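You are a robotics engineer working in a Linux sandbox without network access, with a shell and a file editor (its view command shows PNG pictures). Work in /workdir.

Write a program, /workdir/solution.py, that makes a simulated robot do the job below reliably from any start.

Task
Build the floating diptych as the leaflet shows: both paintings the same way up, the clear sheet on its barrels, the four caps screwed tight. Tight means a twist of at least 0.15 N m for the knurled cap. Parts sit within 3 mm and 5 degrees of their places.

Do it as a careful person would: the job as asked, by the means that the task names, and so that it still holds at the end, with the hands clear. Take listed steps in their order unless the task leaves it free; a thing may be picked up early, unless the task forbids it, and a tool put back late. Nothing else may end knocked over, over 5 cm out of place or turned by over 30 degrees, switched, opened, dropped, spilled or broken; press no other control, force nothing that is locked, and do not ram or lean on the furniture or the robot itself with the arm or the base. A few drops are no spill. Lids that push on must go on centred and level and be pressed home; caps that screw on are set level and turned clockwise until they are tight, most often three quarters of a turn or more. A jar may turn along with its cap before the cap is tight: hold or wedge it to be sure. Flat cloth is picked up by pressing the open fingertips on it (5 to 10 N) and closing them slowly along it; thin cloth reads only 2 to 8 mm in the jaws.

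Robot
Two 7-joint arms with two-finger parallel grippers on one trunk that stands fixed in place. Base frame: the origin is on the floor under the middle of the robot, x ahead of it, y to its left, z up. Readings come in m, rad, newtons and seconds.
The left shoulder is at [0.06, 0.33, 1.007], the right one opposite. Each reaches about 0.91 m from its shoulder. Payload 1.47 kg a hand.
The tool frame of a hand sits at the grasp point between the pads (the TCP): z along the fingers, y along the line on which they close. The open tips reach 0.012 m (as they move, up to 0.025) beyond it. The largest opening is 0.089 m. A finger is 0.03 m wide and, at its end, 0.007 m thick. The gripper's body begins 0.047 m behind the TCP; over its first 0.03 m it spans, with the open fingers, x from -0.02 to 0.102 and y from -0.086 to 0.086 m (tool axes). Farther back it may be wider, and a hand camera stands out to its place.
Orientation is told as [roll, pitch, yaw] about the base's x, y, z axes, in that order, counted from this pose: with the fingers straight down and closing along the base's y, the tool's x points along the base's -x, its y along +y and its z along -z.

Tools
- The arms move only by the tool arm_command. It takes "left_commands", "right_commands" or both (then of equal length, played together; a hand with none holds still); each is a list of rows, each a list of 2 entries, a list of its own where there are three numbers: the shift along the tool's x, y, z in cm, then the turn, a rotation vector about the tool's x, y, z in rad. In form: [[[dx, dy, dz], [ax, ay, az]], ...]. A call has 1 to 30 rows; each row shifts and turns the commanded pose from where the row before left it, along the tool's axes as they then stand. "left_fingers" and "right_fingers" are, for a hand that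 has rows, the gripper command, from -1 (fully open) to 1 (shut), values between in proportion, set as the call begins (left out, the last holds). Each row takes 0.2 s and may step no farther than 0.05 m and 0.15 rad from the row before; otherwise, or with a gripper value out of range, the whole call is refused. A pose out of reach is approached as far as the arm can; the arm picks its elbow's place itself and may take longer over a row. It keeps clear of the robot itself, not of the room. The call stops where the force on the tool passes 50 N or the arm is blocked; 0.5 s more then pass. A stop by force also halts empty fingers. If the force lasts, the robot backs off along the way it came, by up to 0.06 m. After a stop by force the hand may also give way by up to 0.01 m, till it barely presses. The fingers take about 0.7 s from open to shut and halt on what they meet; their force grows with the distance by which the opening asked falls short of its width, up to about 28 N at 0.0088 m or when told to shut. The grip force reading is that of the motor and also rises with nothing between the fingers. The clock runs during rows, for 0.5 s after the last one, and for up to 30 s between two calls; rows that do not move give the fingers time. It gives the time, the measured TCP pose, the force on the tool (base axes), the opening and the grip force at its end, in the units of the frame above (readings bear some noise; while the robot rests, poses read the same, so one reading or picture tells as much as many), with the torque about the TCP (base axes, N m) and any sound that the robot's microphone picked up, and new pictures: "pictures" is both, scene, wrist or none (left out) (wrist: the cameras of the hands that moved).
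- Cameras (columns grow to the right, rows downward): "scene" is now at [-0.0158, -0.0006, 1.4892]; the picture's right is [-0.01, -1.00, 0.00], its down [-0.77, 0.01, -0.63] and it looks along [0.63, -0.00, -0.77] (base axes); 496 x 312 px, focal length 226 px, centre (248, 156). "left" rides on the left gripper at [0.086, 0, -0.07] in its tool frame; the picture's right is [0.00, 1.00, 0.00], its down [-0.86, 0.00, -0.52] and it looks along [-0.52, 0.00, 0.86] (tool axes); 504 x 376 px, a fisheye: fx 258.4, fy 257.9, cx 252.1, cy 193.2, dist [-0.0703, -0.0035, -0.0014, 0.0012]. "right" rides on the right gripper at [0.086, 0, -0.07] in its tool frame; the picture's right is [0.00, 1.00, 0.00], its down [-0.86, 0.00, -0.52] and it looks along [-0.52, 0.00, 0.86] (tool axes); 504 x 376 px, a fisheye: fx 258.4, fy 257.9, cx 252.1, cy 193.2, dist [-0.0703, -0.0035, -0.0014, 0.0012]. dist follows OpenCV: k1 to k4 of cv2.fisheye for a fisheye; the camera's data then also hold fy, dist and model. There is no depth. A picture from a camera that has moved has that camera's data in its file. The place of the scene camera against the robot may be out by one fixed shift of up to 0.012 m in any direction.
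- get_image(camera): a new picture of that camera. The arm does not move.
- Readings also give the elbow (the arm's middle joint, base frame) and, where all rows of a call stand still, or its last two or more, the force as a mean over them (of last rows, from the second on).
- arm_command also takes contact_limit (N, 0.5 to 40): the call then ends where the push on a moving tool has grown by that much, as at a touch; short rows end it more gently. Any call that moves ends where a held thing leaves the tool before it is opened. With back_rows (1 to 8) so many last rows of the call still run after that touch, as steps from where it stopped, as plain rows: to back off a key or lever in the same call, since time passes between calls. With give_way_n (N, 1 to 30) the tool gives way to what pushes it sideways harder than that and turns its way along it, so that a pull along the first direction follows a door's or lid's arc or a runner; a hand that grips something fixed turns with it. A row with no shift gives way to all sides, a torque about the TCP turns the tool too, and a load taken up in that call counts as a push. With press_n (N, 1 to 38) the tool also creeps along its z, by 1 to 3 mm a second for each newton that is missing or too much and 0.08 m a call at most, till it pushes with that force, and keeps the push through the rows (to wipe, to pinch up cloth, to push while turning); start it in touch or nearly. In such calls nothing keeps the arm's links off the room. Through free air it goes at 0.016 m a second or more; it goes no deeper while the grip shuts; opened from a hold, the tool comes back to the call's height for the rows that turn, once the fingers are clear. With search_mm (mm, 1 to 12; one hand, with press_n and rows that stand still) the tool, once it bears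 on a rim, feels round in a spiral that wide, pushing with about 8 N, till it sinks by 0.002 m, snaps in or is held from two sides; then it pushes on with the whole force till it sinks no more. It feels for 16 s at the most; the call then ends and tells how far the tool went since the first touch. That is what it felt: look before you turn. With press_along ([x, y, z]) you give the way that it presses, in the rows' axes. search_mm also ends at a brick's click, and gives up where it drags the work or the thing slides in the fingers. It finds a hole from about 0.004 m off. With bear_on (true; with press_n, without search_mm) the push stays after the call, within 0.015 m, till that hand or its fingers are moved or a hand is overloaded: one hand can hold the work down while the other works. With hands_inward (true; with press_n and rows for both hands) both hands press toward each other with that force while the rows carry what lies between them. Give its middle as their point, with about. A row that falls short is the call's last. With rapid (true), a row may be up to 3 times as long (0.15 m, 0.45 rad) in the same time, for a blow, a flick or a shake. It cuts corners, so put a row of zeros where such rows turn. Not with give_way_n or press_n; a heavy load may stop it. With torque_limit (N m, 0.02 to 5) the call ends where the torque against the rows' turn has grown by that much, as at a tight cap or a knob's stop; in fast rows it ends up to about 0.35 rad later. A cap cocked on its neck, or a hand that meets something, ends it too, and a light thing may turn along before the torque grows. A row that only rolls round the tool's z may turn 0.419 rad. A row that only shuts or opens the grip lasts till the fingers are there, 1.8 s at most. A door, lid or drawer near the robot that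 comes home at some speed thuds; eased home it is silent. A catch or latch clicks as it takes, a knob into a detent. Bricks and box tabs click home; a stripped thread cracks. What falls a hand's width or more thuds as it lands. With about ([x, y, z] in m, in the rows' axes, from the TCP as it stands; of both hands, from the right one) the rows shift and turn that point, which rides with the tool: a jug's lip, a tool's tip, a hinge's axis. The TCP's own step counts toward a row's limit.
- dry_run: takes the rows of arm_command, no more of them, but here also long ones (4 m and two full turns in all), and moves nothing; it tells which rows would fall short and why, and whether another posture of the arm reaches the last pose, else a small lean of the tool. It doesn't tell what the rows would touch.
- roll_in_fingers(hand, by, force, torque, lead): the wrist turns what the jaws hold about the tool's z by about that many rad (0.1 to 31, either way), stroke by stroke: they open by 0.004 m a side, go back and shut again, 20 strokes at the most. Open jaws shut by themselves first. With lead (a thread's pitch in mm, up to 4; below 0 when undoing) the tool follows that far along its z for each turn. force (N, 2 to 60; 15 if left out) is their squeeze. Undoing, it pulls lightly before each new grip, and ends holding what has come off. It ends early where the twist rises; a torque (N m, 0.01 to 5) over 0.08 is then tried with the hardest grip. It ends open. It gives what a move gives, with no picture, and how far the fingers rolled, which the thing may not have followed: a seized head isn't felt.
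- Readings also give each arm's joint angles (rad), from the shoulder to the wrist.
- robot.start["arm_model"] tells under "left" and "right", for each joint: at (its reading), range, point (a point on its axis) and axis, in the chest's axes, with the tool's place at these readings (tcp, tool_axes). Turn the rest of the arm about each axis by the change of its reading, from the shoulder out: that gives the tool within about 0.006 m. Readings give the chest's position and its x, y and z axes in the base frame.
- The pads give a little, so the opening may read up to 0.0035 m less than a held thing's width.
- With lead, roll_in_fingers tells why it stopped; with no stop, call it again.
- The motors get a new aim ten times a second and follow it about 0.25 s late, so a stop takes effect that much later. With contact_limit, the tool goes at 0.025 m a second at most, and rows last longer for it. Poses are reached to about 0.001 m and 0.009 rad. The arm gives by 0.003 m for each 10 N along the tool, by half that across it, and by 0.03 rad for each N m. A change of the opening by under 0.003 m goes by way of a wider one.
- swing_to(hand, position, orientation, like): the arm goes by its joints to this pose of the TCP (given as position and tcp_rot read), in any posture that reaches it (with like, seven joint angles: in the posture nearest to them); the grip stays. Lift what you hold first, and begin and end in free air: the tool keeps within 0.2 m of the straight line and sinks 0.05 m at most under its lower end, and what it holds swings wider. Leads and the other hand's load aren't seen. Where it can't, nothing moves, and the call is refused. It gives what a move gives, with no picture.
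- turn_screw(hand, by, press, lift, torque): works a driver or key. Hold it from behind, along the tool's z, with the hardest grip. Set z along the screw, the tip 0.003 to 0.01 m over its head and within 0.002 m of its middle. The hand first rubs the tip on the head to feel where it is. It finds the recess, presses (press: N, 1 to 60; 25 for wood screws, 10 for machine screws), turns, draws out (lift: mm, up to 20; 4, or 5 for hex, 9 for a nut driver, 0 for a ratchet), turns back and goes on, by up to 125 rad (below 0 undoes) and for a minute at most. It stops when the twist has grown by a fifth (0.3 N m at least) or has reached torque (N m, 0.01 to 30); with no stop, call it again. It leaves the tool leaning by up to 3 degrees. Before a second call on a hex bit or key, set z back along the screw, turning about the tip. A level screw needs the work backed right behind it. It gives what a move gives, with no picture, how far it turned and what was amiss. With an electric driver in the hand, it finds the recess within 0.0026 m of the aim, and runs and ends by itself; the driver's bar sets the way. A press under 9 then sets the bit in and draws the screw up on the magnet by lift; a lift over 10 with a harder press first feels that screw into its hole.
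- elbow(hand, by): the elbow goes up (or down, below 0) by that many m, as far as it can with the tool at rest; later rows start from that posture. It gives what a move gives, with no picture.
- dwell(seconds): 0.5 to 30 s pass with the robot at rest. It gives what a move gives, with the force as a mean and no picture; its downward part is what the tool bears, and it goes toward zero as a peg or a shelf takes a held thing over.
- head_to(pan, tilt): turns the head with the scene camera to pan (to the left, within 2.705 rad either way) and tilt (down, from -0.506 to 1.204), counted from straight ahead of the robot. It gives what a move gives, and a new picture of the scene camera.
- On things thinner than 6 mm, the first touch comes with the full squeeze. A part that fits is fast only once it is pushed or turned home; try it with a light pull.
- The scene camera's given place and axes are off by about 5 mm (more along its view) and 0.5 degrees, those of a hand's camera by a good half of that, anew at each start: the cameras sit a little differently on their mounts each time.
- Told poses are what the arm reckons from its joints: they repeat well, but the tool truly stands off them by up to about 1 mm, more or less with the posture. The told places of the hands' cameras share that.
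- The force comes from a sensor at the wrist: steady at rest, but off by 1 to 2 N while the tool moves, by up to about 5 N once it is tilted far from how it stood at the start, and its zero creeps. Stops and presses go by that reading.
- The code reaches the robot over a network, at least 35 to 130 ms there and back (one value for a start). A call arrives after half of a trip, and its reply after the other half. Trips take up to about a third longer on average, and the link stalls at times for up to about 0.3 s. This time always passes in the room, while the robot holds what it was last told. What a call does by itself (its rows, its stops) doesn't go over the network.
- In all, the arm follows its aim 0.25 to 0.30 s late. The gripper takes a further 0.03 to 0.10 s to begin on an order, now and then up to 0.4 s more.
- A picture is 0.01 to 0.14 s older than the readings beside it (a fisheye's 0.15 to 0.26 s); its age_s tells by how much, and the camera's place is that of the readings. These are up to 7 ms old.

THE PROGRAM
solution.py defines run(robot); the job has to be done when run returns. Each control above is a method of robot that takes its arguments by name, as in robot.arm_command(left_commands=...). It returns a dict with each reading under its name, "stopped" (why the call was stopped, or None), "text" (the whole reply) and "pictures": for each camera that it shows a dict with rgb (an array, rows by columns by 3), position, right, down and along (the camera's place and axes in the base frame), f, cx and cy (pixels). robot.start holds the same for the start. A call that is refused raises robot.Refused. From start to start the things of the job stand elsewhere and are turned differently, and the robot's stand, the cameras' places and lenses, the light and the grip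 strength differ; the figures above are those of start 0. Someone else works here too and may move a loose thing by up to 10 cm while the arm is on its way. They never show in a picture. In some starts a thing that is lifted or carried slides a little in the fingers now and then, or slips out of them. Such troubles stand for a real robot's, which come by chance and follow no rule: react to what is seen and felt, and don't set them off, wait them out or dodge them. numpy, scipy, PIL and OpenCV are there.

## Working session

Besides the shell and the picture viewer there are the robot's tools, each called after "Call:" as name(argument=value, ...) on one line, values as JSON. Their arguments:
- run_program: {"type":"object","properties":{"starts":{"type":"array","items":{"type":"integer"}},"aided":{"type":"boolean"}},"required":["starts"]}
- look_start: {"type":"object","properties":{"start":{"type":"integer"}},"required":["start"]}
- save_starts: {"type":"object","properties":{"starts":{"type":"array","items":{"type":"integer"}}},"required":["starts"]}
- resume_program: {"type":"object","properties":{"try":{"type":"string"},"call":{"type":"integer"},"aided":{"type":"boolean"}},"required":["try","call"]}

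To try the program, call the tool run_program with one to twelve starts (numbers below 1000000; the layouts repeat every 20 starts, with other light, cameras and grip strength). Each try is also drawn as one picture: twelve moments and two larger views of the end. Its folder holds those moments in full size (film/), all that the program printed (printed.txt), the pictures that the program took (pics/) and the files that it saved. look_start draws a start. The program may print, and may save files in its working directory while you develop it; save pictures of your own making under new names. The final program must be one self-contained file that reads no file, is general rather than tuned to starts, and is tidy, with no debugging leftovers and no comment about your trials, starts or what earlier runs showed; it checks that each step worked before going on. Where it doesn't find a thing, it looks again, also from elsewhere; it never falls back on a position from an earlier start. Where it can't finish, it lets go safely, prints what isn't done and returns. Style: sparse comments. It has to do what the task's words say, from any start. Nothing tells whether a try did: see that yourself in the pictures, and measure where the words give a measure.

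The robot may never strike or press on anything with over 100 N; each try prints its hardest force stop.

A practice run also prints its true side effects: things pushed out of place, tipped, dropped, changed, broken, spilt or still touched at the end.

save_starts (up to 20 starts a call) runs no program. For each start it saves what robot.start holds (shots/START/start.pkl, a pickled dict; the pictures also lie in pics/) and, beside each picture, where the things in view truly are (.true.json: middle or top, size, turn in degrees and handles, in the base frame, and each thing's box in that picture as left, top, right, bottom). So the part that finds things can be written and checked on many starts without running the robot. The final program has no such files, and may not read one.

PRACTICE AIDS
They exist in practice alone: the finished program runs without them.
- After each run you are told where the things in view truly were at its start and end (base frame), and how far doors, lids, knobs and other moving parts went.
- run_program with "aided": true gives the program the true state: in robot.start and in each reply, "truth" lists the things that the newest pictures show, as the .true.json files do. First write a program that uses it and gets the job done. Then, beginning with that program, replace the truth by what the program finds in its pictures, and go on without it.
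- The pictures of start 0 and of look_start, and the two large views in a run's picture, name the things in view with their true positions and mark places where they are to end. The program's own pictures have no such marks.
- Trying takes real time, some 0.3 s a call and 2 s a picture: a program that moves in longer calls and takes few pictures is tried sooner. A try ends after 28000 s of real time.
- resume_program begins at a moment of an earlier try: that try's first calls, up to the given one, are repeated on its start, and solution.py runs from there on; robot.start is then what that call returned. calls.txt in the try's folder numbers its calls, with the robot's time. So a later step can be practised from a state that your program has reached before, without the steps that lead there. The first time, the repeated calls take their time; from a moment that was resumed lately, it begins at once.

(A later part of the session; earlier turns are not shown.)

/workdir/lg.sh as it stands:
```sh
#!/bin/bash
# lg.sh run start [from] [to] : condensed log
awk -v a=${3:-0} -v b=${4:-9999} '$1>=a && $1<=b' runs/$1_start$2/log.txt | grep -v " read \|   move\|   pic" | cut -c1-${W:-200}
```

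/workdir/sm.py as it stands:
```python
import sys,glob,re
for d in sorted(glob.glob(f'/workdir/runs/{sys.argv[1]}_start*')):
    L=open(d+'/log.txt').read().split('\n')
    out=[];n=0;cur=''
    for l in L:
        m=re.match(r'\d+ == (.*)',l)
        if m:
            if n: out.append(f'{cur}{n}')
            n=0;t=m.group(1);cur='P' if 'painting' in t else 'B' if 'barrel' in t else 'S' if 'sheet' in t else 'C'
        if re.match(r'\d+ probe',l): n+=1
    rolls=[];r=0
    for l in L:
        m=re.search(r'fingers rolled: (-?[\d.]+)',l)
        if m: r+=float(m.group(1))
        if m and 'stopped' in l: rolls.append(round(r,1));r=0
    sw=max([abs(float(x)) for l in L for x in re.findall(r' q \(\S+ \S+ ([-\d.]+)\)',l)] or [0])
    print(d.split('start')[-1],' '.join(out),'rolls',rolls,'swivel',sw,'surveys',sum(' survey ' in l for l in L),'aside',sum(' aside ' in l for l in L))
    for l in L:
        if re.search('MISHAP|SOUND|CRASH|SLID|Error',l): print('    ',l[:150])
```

```bash
cd /workdir; python sm.py 014 | awk '!s[$2 $3 $4 $5 $6 $7 $8 $9 $10]++ || /rolls/'; echo; W=190 ./lg.sh 014 52 125 200 | head -50
```

```text
41 P1 P1 B1 B2 B1 B4 S1 C1 C1 C1 C1 rolls [19.1, 0.0, 19.1, 0.0, 19.1, 3.6, 2.8, 0.0, 19.4, 0.0] swivel 1.05 surveys 4 aside 1
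     71 MISHAP setting the evening painting the fingers missed the evening
42 P4 P4 rolls [] swivel 0.81 surveys 22 aside 0
     70 SLID
     116 MISHAP setting the evening painting the evening is not on its seat
     162 MISHAP setting the evening painting no hand can get at the evening
     389 MISHAP setting the evening painting no evening is to be seen that a hand can get at
52 P1 P2 B2 B1 B1 rolls [] swivel 1.81 surveys 23 aside 2
     58 MISHAP setting the summer painting stopped in row 1 (right hand): the held thing left the tool; the commanded pose is now the measured one
     100 SOUND heard: thud
     100 MISHAP setting a barrel the barrel slipped out
     150 MISHAP setting a barrel stopped in row 30 (right hand): the held thing left the tool; the commanded pose is now the measured one
     237 MISHAP setting a barrel the barrel can't be made out
59 P1 P1 B1 B1 B2 B4 S1 C1 C1 C1 C1 rolls [18.9, 0.0, 19.1, 0.0, 19.1, 0.0, 19.0, 0.0] swivel 0.95 surveys 1 aside 3
60 P3 P2 B1 B1 B1 B3 S1 C1 C1 C14 C1 rolls [19.3, 0.0, 21.8, 0.0, 19.1, 0.4, 0.8, 0.0, 19.1, 9.5, 0.0] swivel 2.74 surveys 7 aside 4
     390 MISHAP setting a cap no cap is to be seen that a hand can get at
63 P2 P1 B1 B1 B1 B3 S1 C1 C2 C1 C1 rolls [19.3, 0.0, 19.2, 2.9, 0.0, 24.1, 4.3, 0.0, 19.2, 0.0] swivel 0.69 surveys 2 aside 3

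125 examine barrel ((b 1.04 0 1 40) (bL 0.29 0 0.25 7) (bL 0.4 0 0.36 10) (bL 0.52 0 0.46 13) (bL 0.48 0 0.43 12) (bL 0.59 0 0.54 15) (bL 0.54 0 0.5 17) (bL 0.45 0 0.41 14) (bL 0.42 0 0.36 1
125   is barrel [0.6270 -0.3163 0.7615] -0 0
129 grip rest [0.4658 0.3615 0.0001] 1 29
132 grip air [-0.1121 0.1497 0.0192] 1 29 | [0.6187 0.1499 -0.4816] [-0.0004 -0.0215 -0.0000] 1 29
132 plaque [-0.7642 -0.5063 -0.0003] 0.0014 1 95
132 stud [0.8925 0.0779 -0.0000] 0.92 33
134 probe [0.0000 0.0000] [0.4315 0.1043 0.2951]
137 plaque [0.1219 0.1829 0.0006] 0.0029 1 98
137 seated? barrel [0.7537 -0.4588 0.0000] [-0.0000 0.0000 0.0000] 0.96 23
137 == setting a barrel
137 plan barrel [0.5949 -0.1985 0.7600] right 0.03 False lean/twist ([-0.0055 0.2999 0.0000] -0.1934)
139 examine barrel ((c 0.97 0 0.93 37))
139   is cap [0.5949 -0.2005 0.7575] 0.01 0
139 plan barrel [0.6739 -0.3038 0.7600] right 0.01 False lean/twist ([-0.0077 0.2999 0.0000] -0.01501)
141 examine barrel ((c 0.97 0 0.93 37))
141   is cap [0.6748 -0.3098 0.7575] 0.01 0
141 plan barrel [0.5367 -0.3293 0.7562] right 0.68 False lean/twist ([0.0491 0.1417 -0.0000] -0.3062)
143 examine barrel ((b 0.35 0 0.3 12) (bL 0.98 0 0.93 26) (bL 0.97 0 0.93 26) (bL 0.26 0 0.21 6) (bL 0.41 0 0.35 12) (bL 0.29 0 0.24 8) (bL 0.53 0 0.47 16) (bL 0.43 0 0.38 13) (bL 0.31 0 0.2
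143   is barrel [0.5368 -0.3317 0.7510] 1.52 0
143 plan barrel [0.5368 -0.3317 0.7510] right 0.45 False lean/twist ([0.2997 -0.0140 0.0000] -1.438)
145 examine barrel ((bL 0.72 0 0.68 23) (bL 0.51 0 0.47 16) (bL 0.44 0 0.39 11) (bL 0.44 0 0.39 11) (bL 0.55 0 0.5 14) (bL 0.48 0 0.43 12) (bL 0.45 0 0.39 11) (bL 0.51 0 0.46 13) (bL 0.44 0 
145   is barrel [0.5349 -0.3332 0.7510] 1.55 0
149 aside barrel [0.5867 -0.0545 0.7629] True ([0.9594 0.5382 -0.0000] 1.981)
150 MISHAP setting a barrel stopped in row 30 (right hand): the held thing left the tool; the commanded pose is now the measured one
152 == setting a barrel
154 plaque [0.4226 0.1873 0.0003] 0.0045 1 58
154 plan barrel [0.5607 -0.1664 0.7600] right 0.21 False lean/twist ([-0.2539 0.1599 0.0000] 0.6024)
156 examine barrel ((b 0.43 0 0.38 15) (bL 0.4 0 0.36 10) (bL 0.45 0 0.39 11) (bL 0.35 0 0.32 9) (bL 0.41 0 0.36 10) (bL 0.41 0 0.36 10) (bL 0.39 0 0.36 10) (bL 0.36 0 0.32 9) (bL 0.41 0 0.3
156   is barrel [0.5611 -0.1655 0.7600] 0.98 0
160 aside barrel [0.5867 -0.0545 0.7629] True ([0.9594 0.5382 -0.0000] 1.981)
165 plan barrel [0.5860 -0.0551 0.7615] right 0.07 True lean/twist ([0.0388 -0.1449 0.0000] -0.2343)
167 examine barrel ((b 1.05 0 1 40) (bL 0.33 0 0.29 8) (bL 0.4 0 0.36 10) (bL 0.4 0 0.36 10) (bL 0.45 0 0.39 11) (bL 0.38 0 0.32 9) (bL 0.52 0 0.46 13) (bL 0.48 0 0.43 12) (bL 0.52 0 0.46 13
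167   is barrel [0.5864 -0.0559 0.7615] 0 0
171 grip rest [-0.1157 0.4159 0.0001] 1 29
174 grip air [0.1353 0.1613 0.0427] 0.86 25 | [0.9635 0.1569 -0.7261] [-0.0002 -0.0227 -0.0000] 0.86 25
174 plaque [-0.0231 0.6449 0.0006] 0.0001 0.87 72
174 stud [-0.4918 -1.1908 0.0000] 0.97 31
176 probe [0.0000 0.0000] [0.6290 0.3397 0.5912]
179 plaque [-0.4833 0.2020 0.0003] 0.0005 0.87 72
179 seated? barrel [0.0445 -0.8306 0.0000] [-0.0000 0.0000 0.0000] 1 24
179 == setting a barrel
179 plan barrel [0.6447 -0.1707 0.7600] right 0.77 False lean/twist ([0.0000 -0.0000 0.0000] -0.2217)
181 examine barrel ()
191 survey ((barrelL [0.5961 -0.1966 0.7600] 0.28) (cap [0.6735 -0.3072 0.7575] 0.2) (cap [0.5143 -0.1465 0.7575] 0.19) (cap [0.3666 -0.1275 0.7485] 0.14)) 5
191 plan barrel [0.5961 -0.1966 0.7600] right 0.04 False lean/twist ([-0.0189 0.2994 0.0000] -0.157)
193 examine barrel ((c 0.97 0 0.93 37))
193   is cap [0.5946 -0.2005 0.7575] 0 0
```

```bash
cd /workdir; W=190 ./lg.sh 014 42 60 190 | grep -v "survey" | awk '/probe/{n++; if(n>30) next} {print}' | head -100
```

```text
60 board [0.5552 0.0205 0.7477] -0.001 0.88 leaflet [0.7751 0.0647 0.7387] 0.076 0.91 [-0.0132 0.0037 0.0000]
60 plan summer [0.4733 -0.2141 0.7552] right 0.11 True lean/twist ([-0.0000 0.0000 0.0000] 1.214)
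63 examine summer ((p 1.02 0 1 123) (p 1 0.01 1 123))
63   is painting [0.4739 -0.2118 0.7552] 1.49 0
67 grip rest [0.1679 0.4769 -0.0013] 0.98 82
70 grip air [1.2382 0.7698 0.3658] 0.23 19 | [0.6 -0.2 -5.2] [0.0007 -0.0017 0.0009] 1 89
70 SLID
70 plaque [0.2033 -0.7727 -0.0003] -0.0006 0.89 85
72 grip air [0.0104 0.0408 -0.0231] 1 89 | [0.0204 0.0396 -0.0409] [-0.0001 0.0002 0.0001] 1 89
72 plaque [0.4759 0.0375 -0.0005] -0.0011 0.84 80
74 probe [0.0000 0.0000] [-0.6 -0.4 2.2]
75 probe [0.5000 0.2500] [0.8 0.6 2.8]
76 probe [0.5000 -0.7500] [0.7 -1.6 3.3]
77 probe [-0.5000 0.7500] [-0.8216 1.1463 -0.6982]
80 plaque [-0.5971 0.2268 0.0004] 0.0011 0.92 103
80 seated? painting [0.1683 1.0380 -0.9221] [0.0668 -0.1159 -0.0107] 1 123
80 == setting the evening painting
95 plan evening [0.7510 -0.2734 0.7509] right 0.49 True lean/twist ([0.0000 0.0000 -0.0000] -1.16)
98 examine evening ((p 1 0.12 1 123) (p 0.66 0.21 0.66 81) (p 0.72 0.33 0.72 73) (p 1 0.12 1 123))
98   is painting [0.7502 -0.2733 0.7508] -1.07 0.12
102 grip rest [-6.6 0.4 0.0] 0.62 57
105 grip air [0.0335 -0.0511 0.2702] 0.5 46 | [0.4244 -0.0603 0.4551] [0.0001 -0.0125 -0.0029] 0.52 46
105 plaque [-0.3407 0.9504 0.0004] 0.0026 0.98 98
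107 probe [0.0000 0.0000] [-0.2 0.3 3.7]
108 probe [0.5000 -0.5000] [1.3 -0.6 3.3]
109 probe [-0.2500 -0.7500] [-0.8 -0.8 2.1]
110 probe [0.7500 0.7500] [0.6 0.3 1.8]
113 plaque [-0.1796 0.0904 0.0028] 0.0025 0.98 117
113 seated? painting [-0.6 0.5 1.5] [-0.3 3.5 0.1] 0.64 87
116 plaque [0.5653 -0.7132 -0.0025] 0.0001 0.98 124
116 seated? painting [0.6328 0.1413 0.0041] [-0.8 3.9 -0.7] 0.66 76
116 MISHAP setting the evening painting the evening is not on its seat
116 == setting the evening painting
119 plaque [0.3615 -0.3072 -0.0027] 0.0006 0.97 129
119 tumbled [0.5782 -0.0163 0.7690] 0.06 1 102
159 plan evening [0.5806 -0.0172 0.7732] right 1 True lean/twist ([0.0042 0.1499 -0.0000] -0.5379)
162 examine evening ((p 0.7 0 0.65 80) (p 1 0.05 1 123))
162   is painting [0.5790 -0.0163 0.7704] -0 0.05
162 MISHAP setting the evening painting no hand can get at the evening
162 == setting the evening painting
```

```bash
cd /workdir; awk '($1>=52 && $1<=62) || ($1>=92 && $1<=104) || ($1>=145 && $1<=152)' runs/014_start52/log.txt | grep -v " read " | cut -c1-260
```

```text
52    pic 17 right
52 examine summer ((p 0.98 0 1 123) (p 1 0.01 1 123))
52   is painting [0.4378 -0.0589 0.7569] -2.91 0.01
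53    move ((r [0.4383 -0.0588 0.8053] (1.1 0.4 -0.1) 3 (0.3 0 0.1) 0.0737 q (0.72 0.32 -0.12)))  96.4 
54    move ((r [0.4363 -0.0592 0.7794] (-0.9 -0 0) 3 (0 -0.2 0.2) 0.0737 q (0.72 0.37 -0.11))) {'contact_limit': 5} 98.9 
55    move ((r [0.4362 -0.0592 0.7795] (-0.1 0 0.1) 1 (0.3 -0.2 0.4) 0.0559 q (0.72 0.36 -0.12)))  100.8 
56    pic 18 right
56 grip rest [0.1215 0.4688 0.0027] 0.82 67
57    move ((r [0.4357 -0.0590 0.8512] (-0.5 0.2 0.3) 1 (0.1 -0.3 0) 0.0471 q (0.72 0.22 -0.12)))  102.2 
58    move ((r [0.4358 -0.0589 0.8511] (-150.3 -216.5 -1.5) 2906 (0 -0.3 0) 0.0471 q (0.72 0.22 -0.12)))  103.1 stopped in row 1 (right hand): the held thing left the tool; the comma
58 MISHAP setting the summer painting stopped in row 1 (right hand): the held thing left the tool; the commanded pose is now the measured one
59    move ((r [0.4358 -0.0590 0.8511] (0 -0.1 0) 0 (0.2 -0.1 0.1) 0.0741 q (0.72 0.22 -0.12)))  104.8 
60    move ((r [0.4358 -0.0590 0.8511] (0 0 0) 0 (0 -0.2 0.2) 0.0741 q (0.72 0.22 -0.12)))  106.1 
60 == setting the summer painting
61    move ((r [0.4690 -0.0358 0.8706] (0.1 -0 0.1) 6 (-0.1 -0.3 0) 0.0889 q (0.7 0.23 -0.08)))  107.8 
62    pic 19 right
62 plaque [1.7 0.3 -0.0] 0.0009 1 52
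62 tumbled [0.4401 -0.0586 0.7569] 0.01 1 102
62 plan summer [0.4401 -0.0586 0.7569] right 0.9 True lean/twist ([-0.0237 0.1390 0.0000] -0.3816)
92    move ((r [0.5868 0.0834 0.8418] (0.1 -0.5 0.9) 0 (0.2 0.1 0) 0.0638 q (0.76 0.83 -0.15)))  163 
93    pic 27 right
93 plaque [0.1052 -0.2417 0.0033] 0 0.89 102
93 seated? painting [0.3758 -0.0046 -0.3073] [0.4556 -0.2904 0.1189] 1 123
93 == setting a barrel
93 plan barrel [0.4154 -0.3633 0.7525] right 0.51 True lean/twist ([0.0006 -0.4500 0.0000] 0.1381)
94    move ((r [0.4096 -0.3630 0.8486] (-1.1 0.3 -1.3) 5 (0.3 0.1 0) 0.0338 q (0.23 -0.4 -0.54)))  167.8 
95    pic 28 right
95 examine barrel ((b 1.04 0 1 40))
95   is barrel [0.4160 -0.3617 0.7525] -0 0
96    move ((r [0.4115 -0.3620 0.8033] (0.3 -0.3 -0.6) 5 (0.3 0.2 -0.3) 0.0338 q (-0.1 -0.1 -0.21)))  169.8 
97    move ((r [0.4112 -0.3616 0.7781] (-0 0.1 0.2) 5 (0.2 0 -0.3) 0.0338 q (-0.18 0.03 -0.03))) {'contact_limit': 5} 172.3 
98    move ((r [0.4111 -0.3617 0.7782] (-0.1 -0.1 0.1) 2 (0 0 -0.3) 0.0182 q (-0.18 0.03 -0.03)))  174.3 
99    pic 29 right
99 grip rest [0.3648 0.2624 0.0000] 0.67 20
100 SOUND heard: thud
100    move ((r [0.4122 -0.3610 0.8579] (1.1 0.7 0.7) 8 (0.3 -0.1 -0.5) 0.011 q (0.21 -0.43 -0.48)))  176.5 stopped in row 2 (right hand): the held thing left the tool; the comma
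100 MISHAP setting a barrel the barrel slipped out
101    move ((r [0.4122 -0.3610 0.8579] (0 0 0) 0 (0.3 0.3 -0.2) 0.0346 q (0.21 -0.43 -0.48)))  178.2 
102    move ((r [0.4122 -0.3610 0.8579] (0 0 0) 0 (-0.1 -0.1 -0.5) 0.0346 q (0.21 -0.43 -0.48)))  179.6 
102 == setting a barrel
103    move ((r [0.4566 -0.3645 0.8613] (0.1 0.4 -0.2) 4 (-0.1 -0.3 0.1) 0.0889 q (0.57 -0.09 -0.65)))  181.5 
104    pic 30 right
104 plaque [0.0000 0.0000 0.0000] 0 0 0
104 plan barrel [0.6362 -0.1970 0.7615] right 0.54 True lean/twist ([-0.0001 -0.4500 0.0000] -0.2793)
145    pic 44 right
145 examine barrel ((bL 0.72 0 0.68 23) (bL 0.51 0 0.47 16) (bL 0.44 0 0.39 11) (bL 0.44 0 0.39 11) (bL 0.55 0 0.5 14) (bL 0.48 0 0.43 12) (bL 0.45 0 0.39 11) (bL 0.51 0 0.46 13) (bL 0.44 0 0.39 11) (bL 0.48 0 0.43 12) (bL 0.5 0 0.44 15) (bL 0.49 0 0.44 15) (b
145   is barrel [0.5349 -0.3332 0.7510] 1.55 0
146    move ((r [0.5344 -0.3441 0.7990] (-0.3 0.1 -0.2) 4 (0.1 0.1 -0.2) 0.0357 q (0.29 0.34 -0.43)))  244.6 
147    move ((r [0.5348 -0.3440 0.7736] (0.1 0.2 0.4) 6 (0 0.5 -0.1) 0.0357 q (0.3 0.41 -0.44))) {'contact_limit': 5} 247.1 
148    move ((r [0.5348 -0.3439 0.7737] (0 0.1 0.1) 0 (-0.2 0.7 0) 0.0186 q (0.3 0.41 -0.44)))  248.8 
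149    move ((r [0.5338 -0.3435 0.8526] (-1 0.4 -0.1) 6 (-0.8 -0.1 -0.3) 0.0186 q (0.35 0.23 -0.51)))  249.9 
149 aside barrel [0.5867 -0.0545 0.7629] True ([0.9594 0.5382 -0.0000] 1.981)
150    move ((r [0.5698 -0.1926 0.8538] (0.9 -0.3 -1) 3 (0 0.7 -0.1) 0.011 q (0.06 0.55 -0.08)))  257.5 stopped in row 30 (right hand): the held thing left the tool; the comm
150 MISHAP setting a barrel stopped in row 30 (right hand): the held thing left the tool; the commanded pose is now the measured one
151    move ((r [0.5698 -0.1926 0.8539] (0 0 0.1) 0 (-0.1 0.8 0) 0.0365 q (0.06 0.55 -0.08)))  259.2 
152    move ((r [0.5700 -0.1924 0.8559] (0.2 0.2 -0.4) 0 (0 0.6 0.3) 0.0365 q (0.06 0.55 -0.08)))  260.6 
152 == setting a barrel
```

View /workdir/runs/014_start52/film.png

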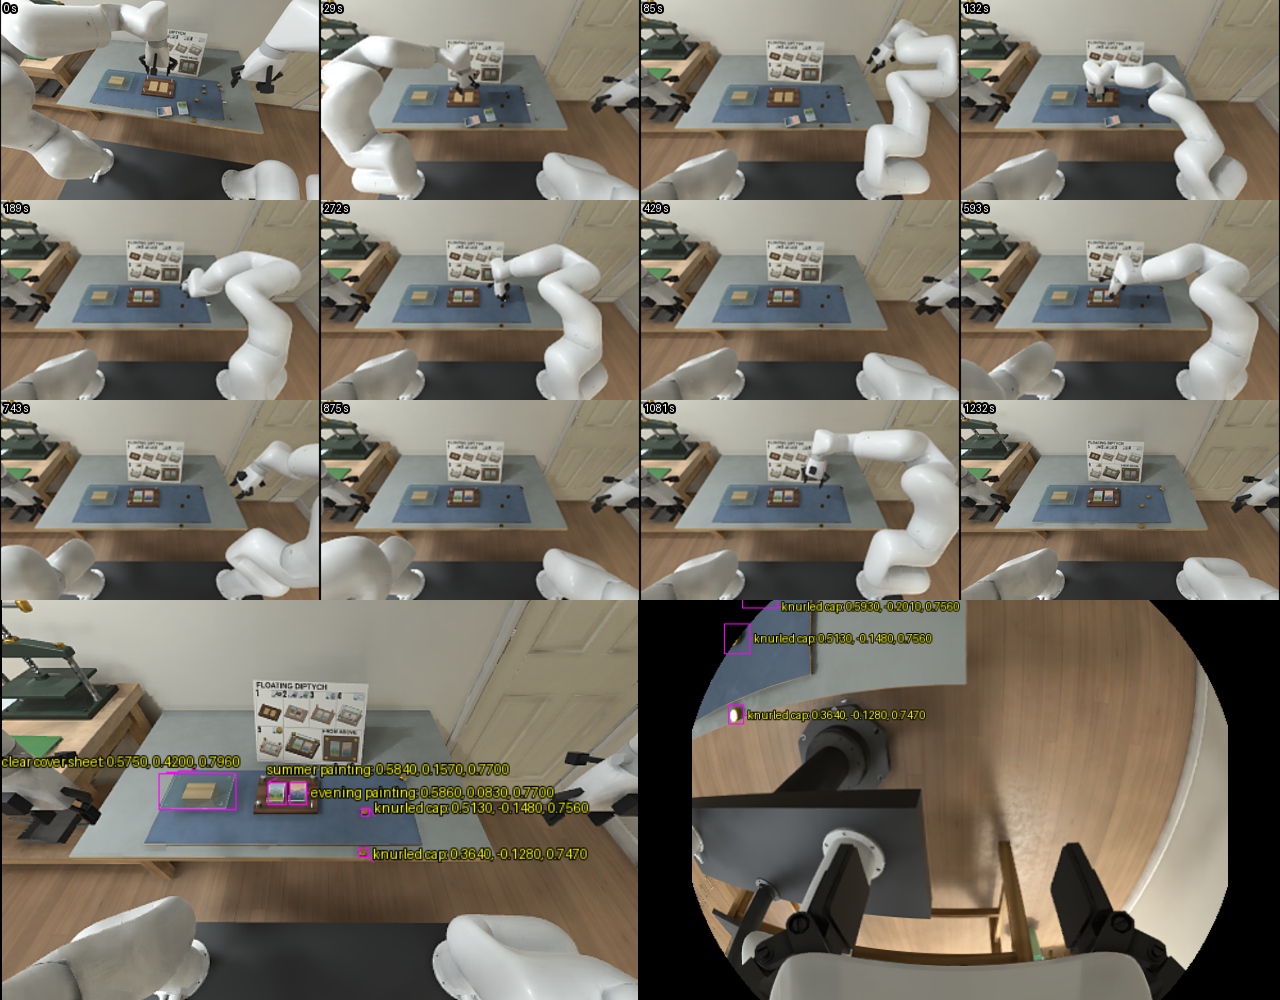

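```bash
cd /workdir; awk '/== laying the sheet/{f=1} f' runs/014_start60/log.txt | grep -v "   move\|   pic\| read \|grip \|stud" | awk '/probe/{n++; if(n>8) next} {print}' | cut -c1-210 | head -120
```

```text
179 == laying the sheet
184 sheet [0.6249 0.3204 0.7955] -0 0.98 127
190 see_sheet [0.5856 -1.1244 -0.0423] [0.4 -2.0 2.3] 0.64 180 (([-0.1488 -0.0382 -0.0001] 1) ([1.9 0.2 0.0] 0.59))
198 see_sheet [0.9468 -0.5880 0.7151] [-20.6 -0.1 7.8] 0.55 135 (([-0.5031 0.0826 0.0000] 0.78) ([1.2478 0.1646 -0.0008] 0.78))
198 sheet over plaque [-0.8 -1.5 0.6] -0.0021 0.71 176 off [0.7965 1.0543 0.3215] 0.0048
202 see_sheet [0.1421 -0.0627 -0.0221] [-1.5 1.9 0.7] 0.63 155 (([-0.3636 0.0869 -0.0004] 0.79) ([0.9117 0.2702 -0.0006] 0.78))
202 sheet over plaque [0.0196 0.0847 0.2845] -0.0033 0.77 192 off [0.3162 -0.5131 -0.2138] 0.0024
204 probe [0.0000 0.0000] [-0.4 -0.4 3.2 0.2 -0.8 2.9]
209 sheet seated? [0.2 2.1 0.1] [0.0540 0.2644 -0.1928] 1 125
209 plaque [0.1 2.2 -0.0] -0.0062 1 125
209 == setting a cap
209 plan cap [0.4979 -0.1140 0.7549] right 0.25 True lean/twist ([0.0800 -0.2891 0.0000] -0.2214)
211 examine cap ((c 0.75 0 0.7 28))
211   is cap [0.4978 -0.1130 0.7549] 0.02 0
218 plaque [-0.5591 -0.6026 0.0003] -0.0066 1 62
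221 probe [0.0000 0.0000] [-0.8580 -0.5303 -0.7043]
224 plaque [-0.2206 -0.1438 0.0002] -0.0036 1 50
224 seated? cap [0.8212 -0.0238 -0.0000] [-0.0000 0.0000 0.0000] 0.65 26
224 == tightening a cap
228 plaque [-1.4 0.5 0.0] -0.0036 1 135
228 cap [0.8717 -0.1196 -0.0001] 0.85 34
231 roll left [0.6936 0.1103 0.8215] 424.9 (fingers rolled: 14.992 strokes: 6)
232 roll left [0.6948 0.1110 0.8215] 459.7 (fingers rolled: 4.311 strokes: 4 stopped: the twist at the wrist rose to the torque asked for)
233 roll left [0.6950 0.1109 0.8215] 471.5 (fingers rolled: 0.017 strokes: 2 stopped: the twist at the wrist rose to the torque asked for)
236 plaque [-0.9087 -0.4712 0.0007] -0.0029 1 99
236 seated? cap [0.7025 0.5852 -0.0000] [0.0000 -0.0000 -0.0000] 0.9 36
236 == setting a cap
236 plan cap [0.4985 -0.4637 0.7459] right 0.01 True lean/twist ([-0.0000 -0.0000 0.0000] -0.4895)
240 examine cap ((c 0.74 0 0.7 28))
240   is cap [0.4981 -0.4645 0.7459] -0.01 0
248 plaque [1.0 1.6 -0.0] 0.0009 1 114
251 probe [0.0000 0.0000] [0.1061 -0.4009 -0.6056]
254 plaque [-0.0678 -0.0129 -0.0002] -0.0013 0.96 97
254 seated? cap [2.1 -0.6 -0.0] [0.0000 -0.0000 -0.0000] 0.85 34
254 == tightening a cap
257 plaque [-0.1786 -0.1521 -0.0003] -0.0005 1 131
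257 cap [2.1 -0.2 -0.0] 0.75 30
260 roll right [0.6938 -0.0708 0.8222] 560.8 (fingers rolled: 14.992 strokes: 6)
261 roll right [0.6926 -0.0695 0.8210] 607.7 (fingers rolled: 6.789 strokes: 6 stopped: the twist at the wrist rose to the torque asked for)
262 roll right [0.6926 -0.0694 0.8211] 619.5 (fingers rolled: 0.017 strokes: 2 stopped: the twist at the wrist rose to the torque asked for)
265 plaque [-0.4061 -0.7134 0.0000] -0.0105 1 57
265 seated? cap [2.1 -1.3 -0.0] [-0.0000 -0.0000 -0.0000] 0.78 31
265 == setting a cap
265 plan cap [0.4313 -0.2150 0.7459] right 0.5 True lean/twist ([-0.0013 0.3000 0.0000] -0.2492)
268 examine cap ((c 0.55 0 0.5 20) (c 0.54 0 0.53 21) (c 1 0.58 1 40))
268   is cap [0.4344 -0.2192 0.7510] -0.02 0.58
268 plan cap [0.4344 -0.2192 0.7510] right 0.19 False lean/twist ([0.0026 -0.1500 0.0000] -0.2982)
271 examine cap ((c 0.61 0 0.55 22) (c 1 0.59 1 40))
271   is cap [0.4339 -0.2194 0.7515] 0 0.59
275 aside cap [0.4865 0.0202 0.7607] False ([0.0952 -0.1159 0.0000] 0)
280 plan cap [0.4866 0.0198 0.7549] right 0 True lean/twist ([0.0000 -0.0000 0.0000] 0.09857)
283 examine cap ((c 0.69 0 0.65 26))
283   is cap [0.4897 0.0239 0.7549] -0 0
290 plaque [0.6112 -0.2020 -0.0002] -0.0092 1 106
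293 probe [0.0000 0.0000] [-0.7 -0.7 2.5]
294 probe [0.2500 0.2500] [1.0 0.6 3.0]
295 probe [-0.2500 0.5000] [-0.1 0.6 2.7]
296 probe [0.5000 -0.7500] [-0.3 -1.2 1.7]
297 probe [0.7500 -0.5000] [1.4 0.2 2.6]
309 plaque [-0.0205 0.0117 -0.0003] -0.0121 1 90
309 seated? cap [-0.0697 -0.1793 -0.0001] [-0.0000 0.0000 -0.0000] 0.9 36
309 == tightening a cap
312 plaque [0.0274 0.3327 -0.0003] -0.0119 1 104
312 cap [-0.1627 -0.2559 -0.0001] 0.82 33
315 roll right [0.5742 0.1098 0.8229] 747.1 (fingers rolled: 14.992 strokes: 6)
316 roll right [0.5740 0.1093 0.8225] 780.6 (fingers rolled: 4.119 strokes: 4 stopped: the twist at the wrist rose to the torque asked for)
317 roll right [0.5744 0.1098 0.8225] 793.5 (fingers rolled: 0.367 strokes: 2 stopped: the twist at the wrist rose to the torque asked for)
318 roll right [0.5743 0.1099 0.8228] 809 (fingers rolled: 0.768 strokes: 2 stopped: the twist at the wrist rose to the torque asked for)
319 roll right [0.5744 0.1099 0.8228] 820.4 (fingers rolled: 0.017 strokes: 2 stopped: the twist at the wrist rose to the torque asked for)
322 plaque [0.3666 -1.1406 -0.0003] -0.0109 0.98 102
322 seated? cap [0.3387 -0.1604 -0.0001] [-0.0000 0.0000 0.0000] 0.88 35
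322 == setting a cap
337 survey ((cap [0.7778 -0.2521 0.7471] 0.23)) 6
359 survey ((cap [0.7794 -0.2527 0.7487] 0.14)) 3
375 survey ((cap [0.7788 -0.2525 0.7465] 0.22)) 7
390 survey ((cap [0.7803 -0.2496 0.7459] 0.13)) 2
390 MISHAP setting a cap no cap is to be seen that a hand can get at
390 == setting a cap
412 survey ((cap [0.7792 -0.2537 0.7466] 0.25)) 4
428 survey ((cap [0.7804 -0.2475 0.7459] 0.12)) 2
428 plan cap [0.7804 -0.2475 0.7459] right 1.93 True lean/twist ([-0.0023 -0.7500 0.0000] -0.1557)
431 examine cap ((c 0.82 0.52 0.82 33))
431   is cap [0.7782 -0.2573 0.7510] 0 0.52
431 plan cap [0.7782 -0.2573 0.7510] right 0.77 False lean/twist ([-0.0041 -0.3000 0.0000] -0.1276)
434 examine cap ((c 1 0.45 1 40))
434   is cap [0.7789 -0.2561 0.7509] 0.04 0.45
438 aside cap [0.4865 0.0202 0.7596] False ([0.2856 -0.3478 0.0000] 0)
443 plan cap [0.4874 0.0196 0.7549] right 0.01 True lean/twist ([0.0000 -0.0000 0.0000] 0.09975)
446 examine cap ((c 0.79 0 0.75 30))
446   is cap [0.4825 0.0152 0.7549] 0.02 0
453 plaque [0.0 1.4 -0.0] -0.0116 1 82
459 plaque [-0.5569 0.4585 -0.0001] -0.0203 0.98 52
459 seated? cap [0.8 -1.8 -0.0] [-0.0000 -0.0000 -0.0000] 0.93 37
459 == tightening a cap
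462 plaque [-0.6002 -0.4174 -0.0005] -0.0197 0.99 80
462 cap [1.2947 -1.2899 -0.0001] 0.82 33
465 roll right [0.5716 -0.0701 0.8213] 1082 (fingers rolled: 14.992 strokes: 6)
466 roll right [0.5712 -0.0699 0.8219] 1115 (fingers rolled: 4.067 strokes: 4 stopped: the twist at the wrist rose to the torque asked for)
467 roll right [0.5695 -0.0685 0.8219] 1189 (fingers rolled: 9.529 strokes: 9 stopped: the twist at the wrist rose to the torque asked for)
468 roll right [0.5693 -0.0684 0.8219] 1201 (fingers rolled: 0.017 strokes: 2 stopped: the twist at the wrist rose to the torque asked for)
471 plaque [-0.8857 -0.4243 -0.0001] -0.0347 0.94 89
471 seated? cap [1.4 -1.8 0.0] [0.0000 0.0000 -0.0000] 0.88 35
473 end cpu 39
```

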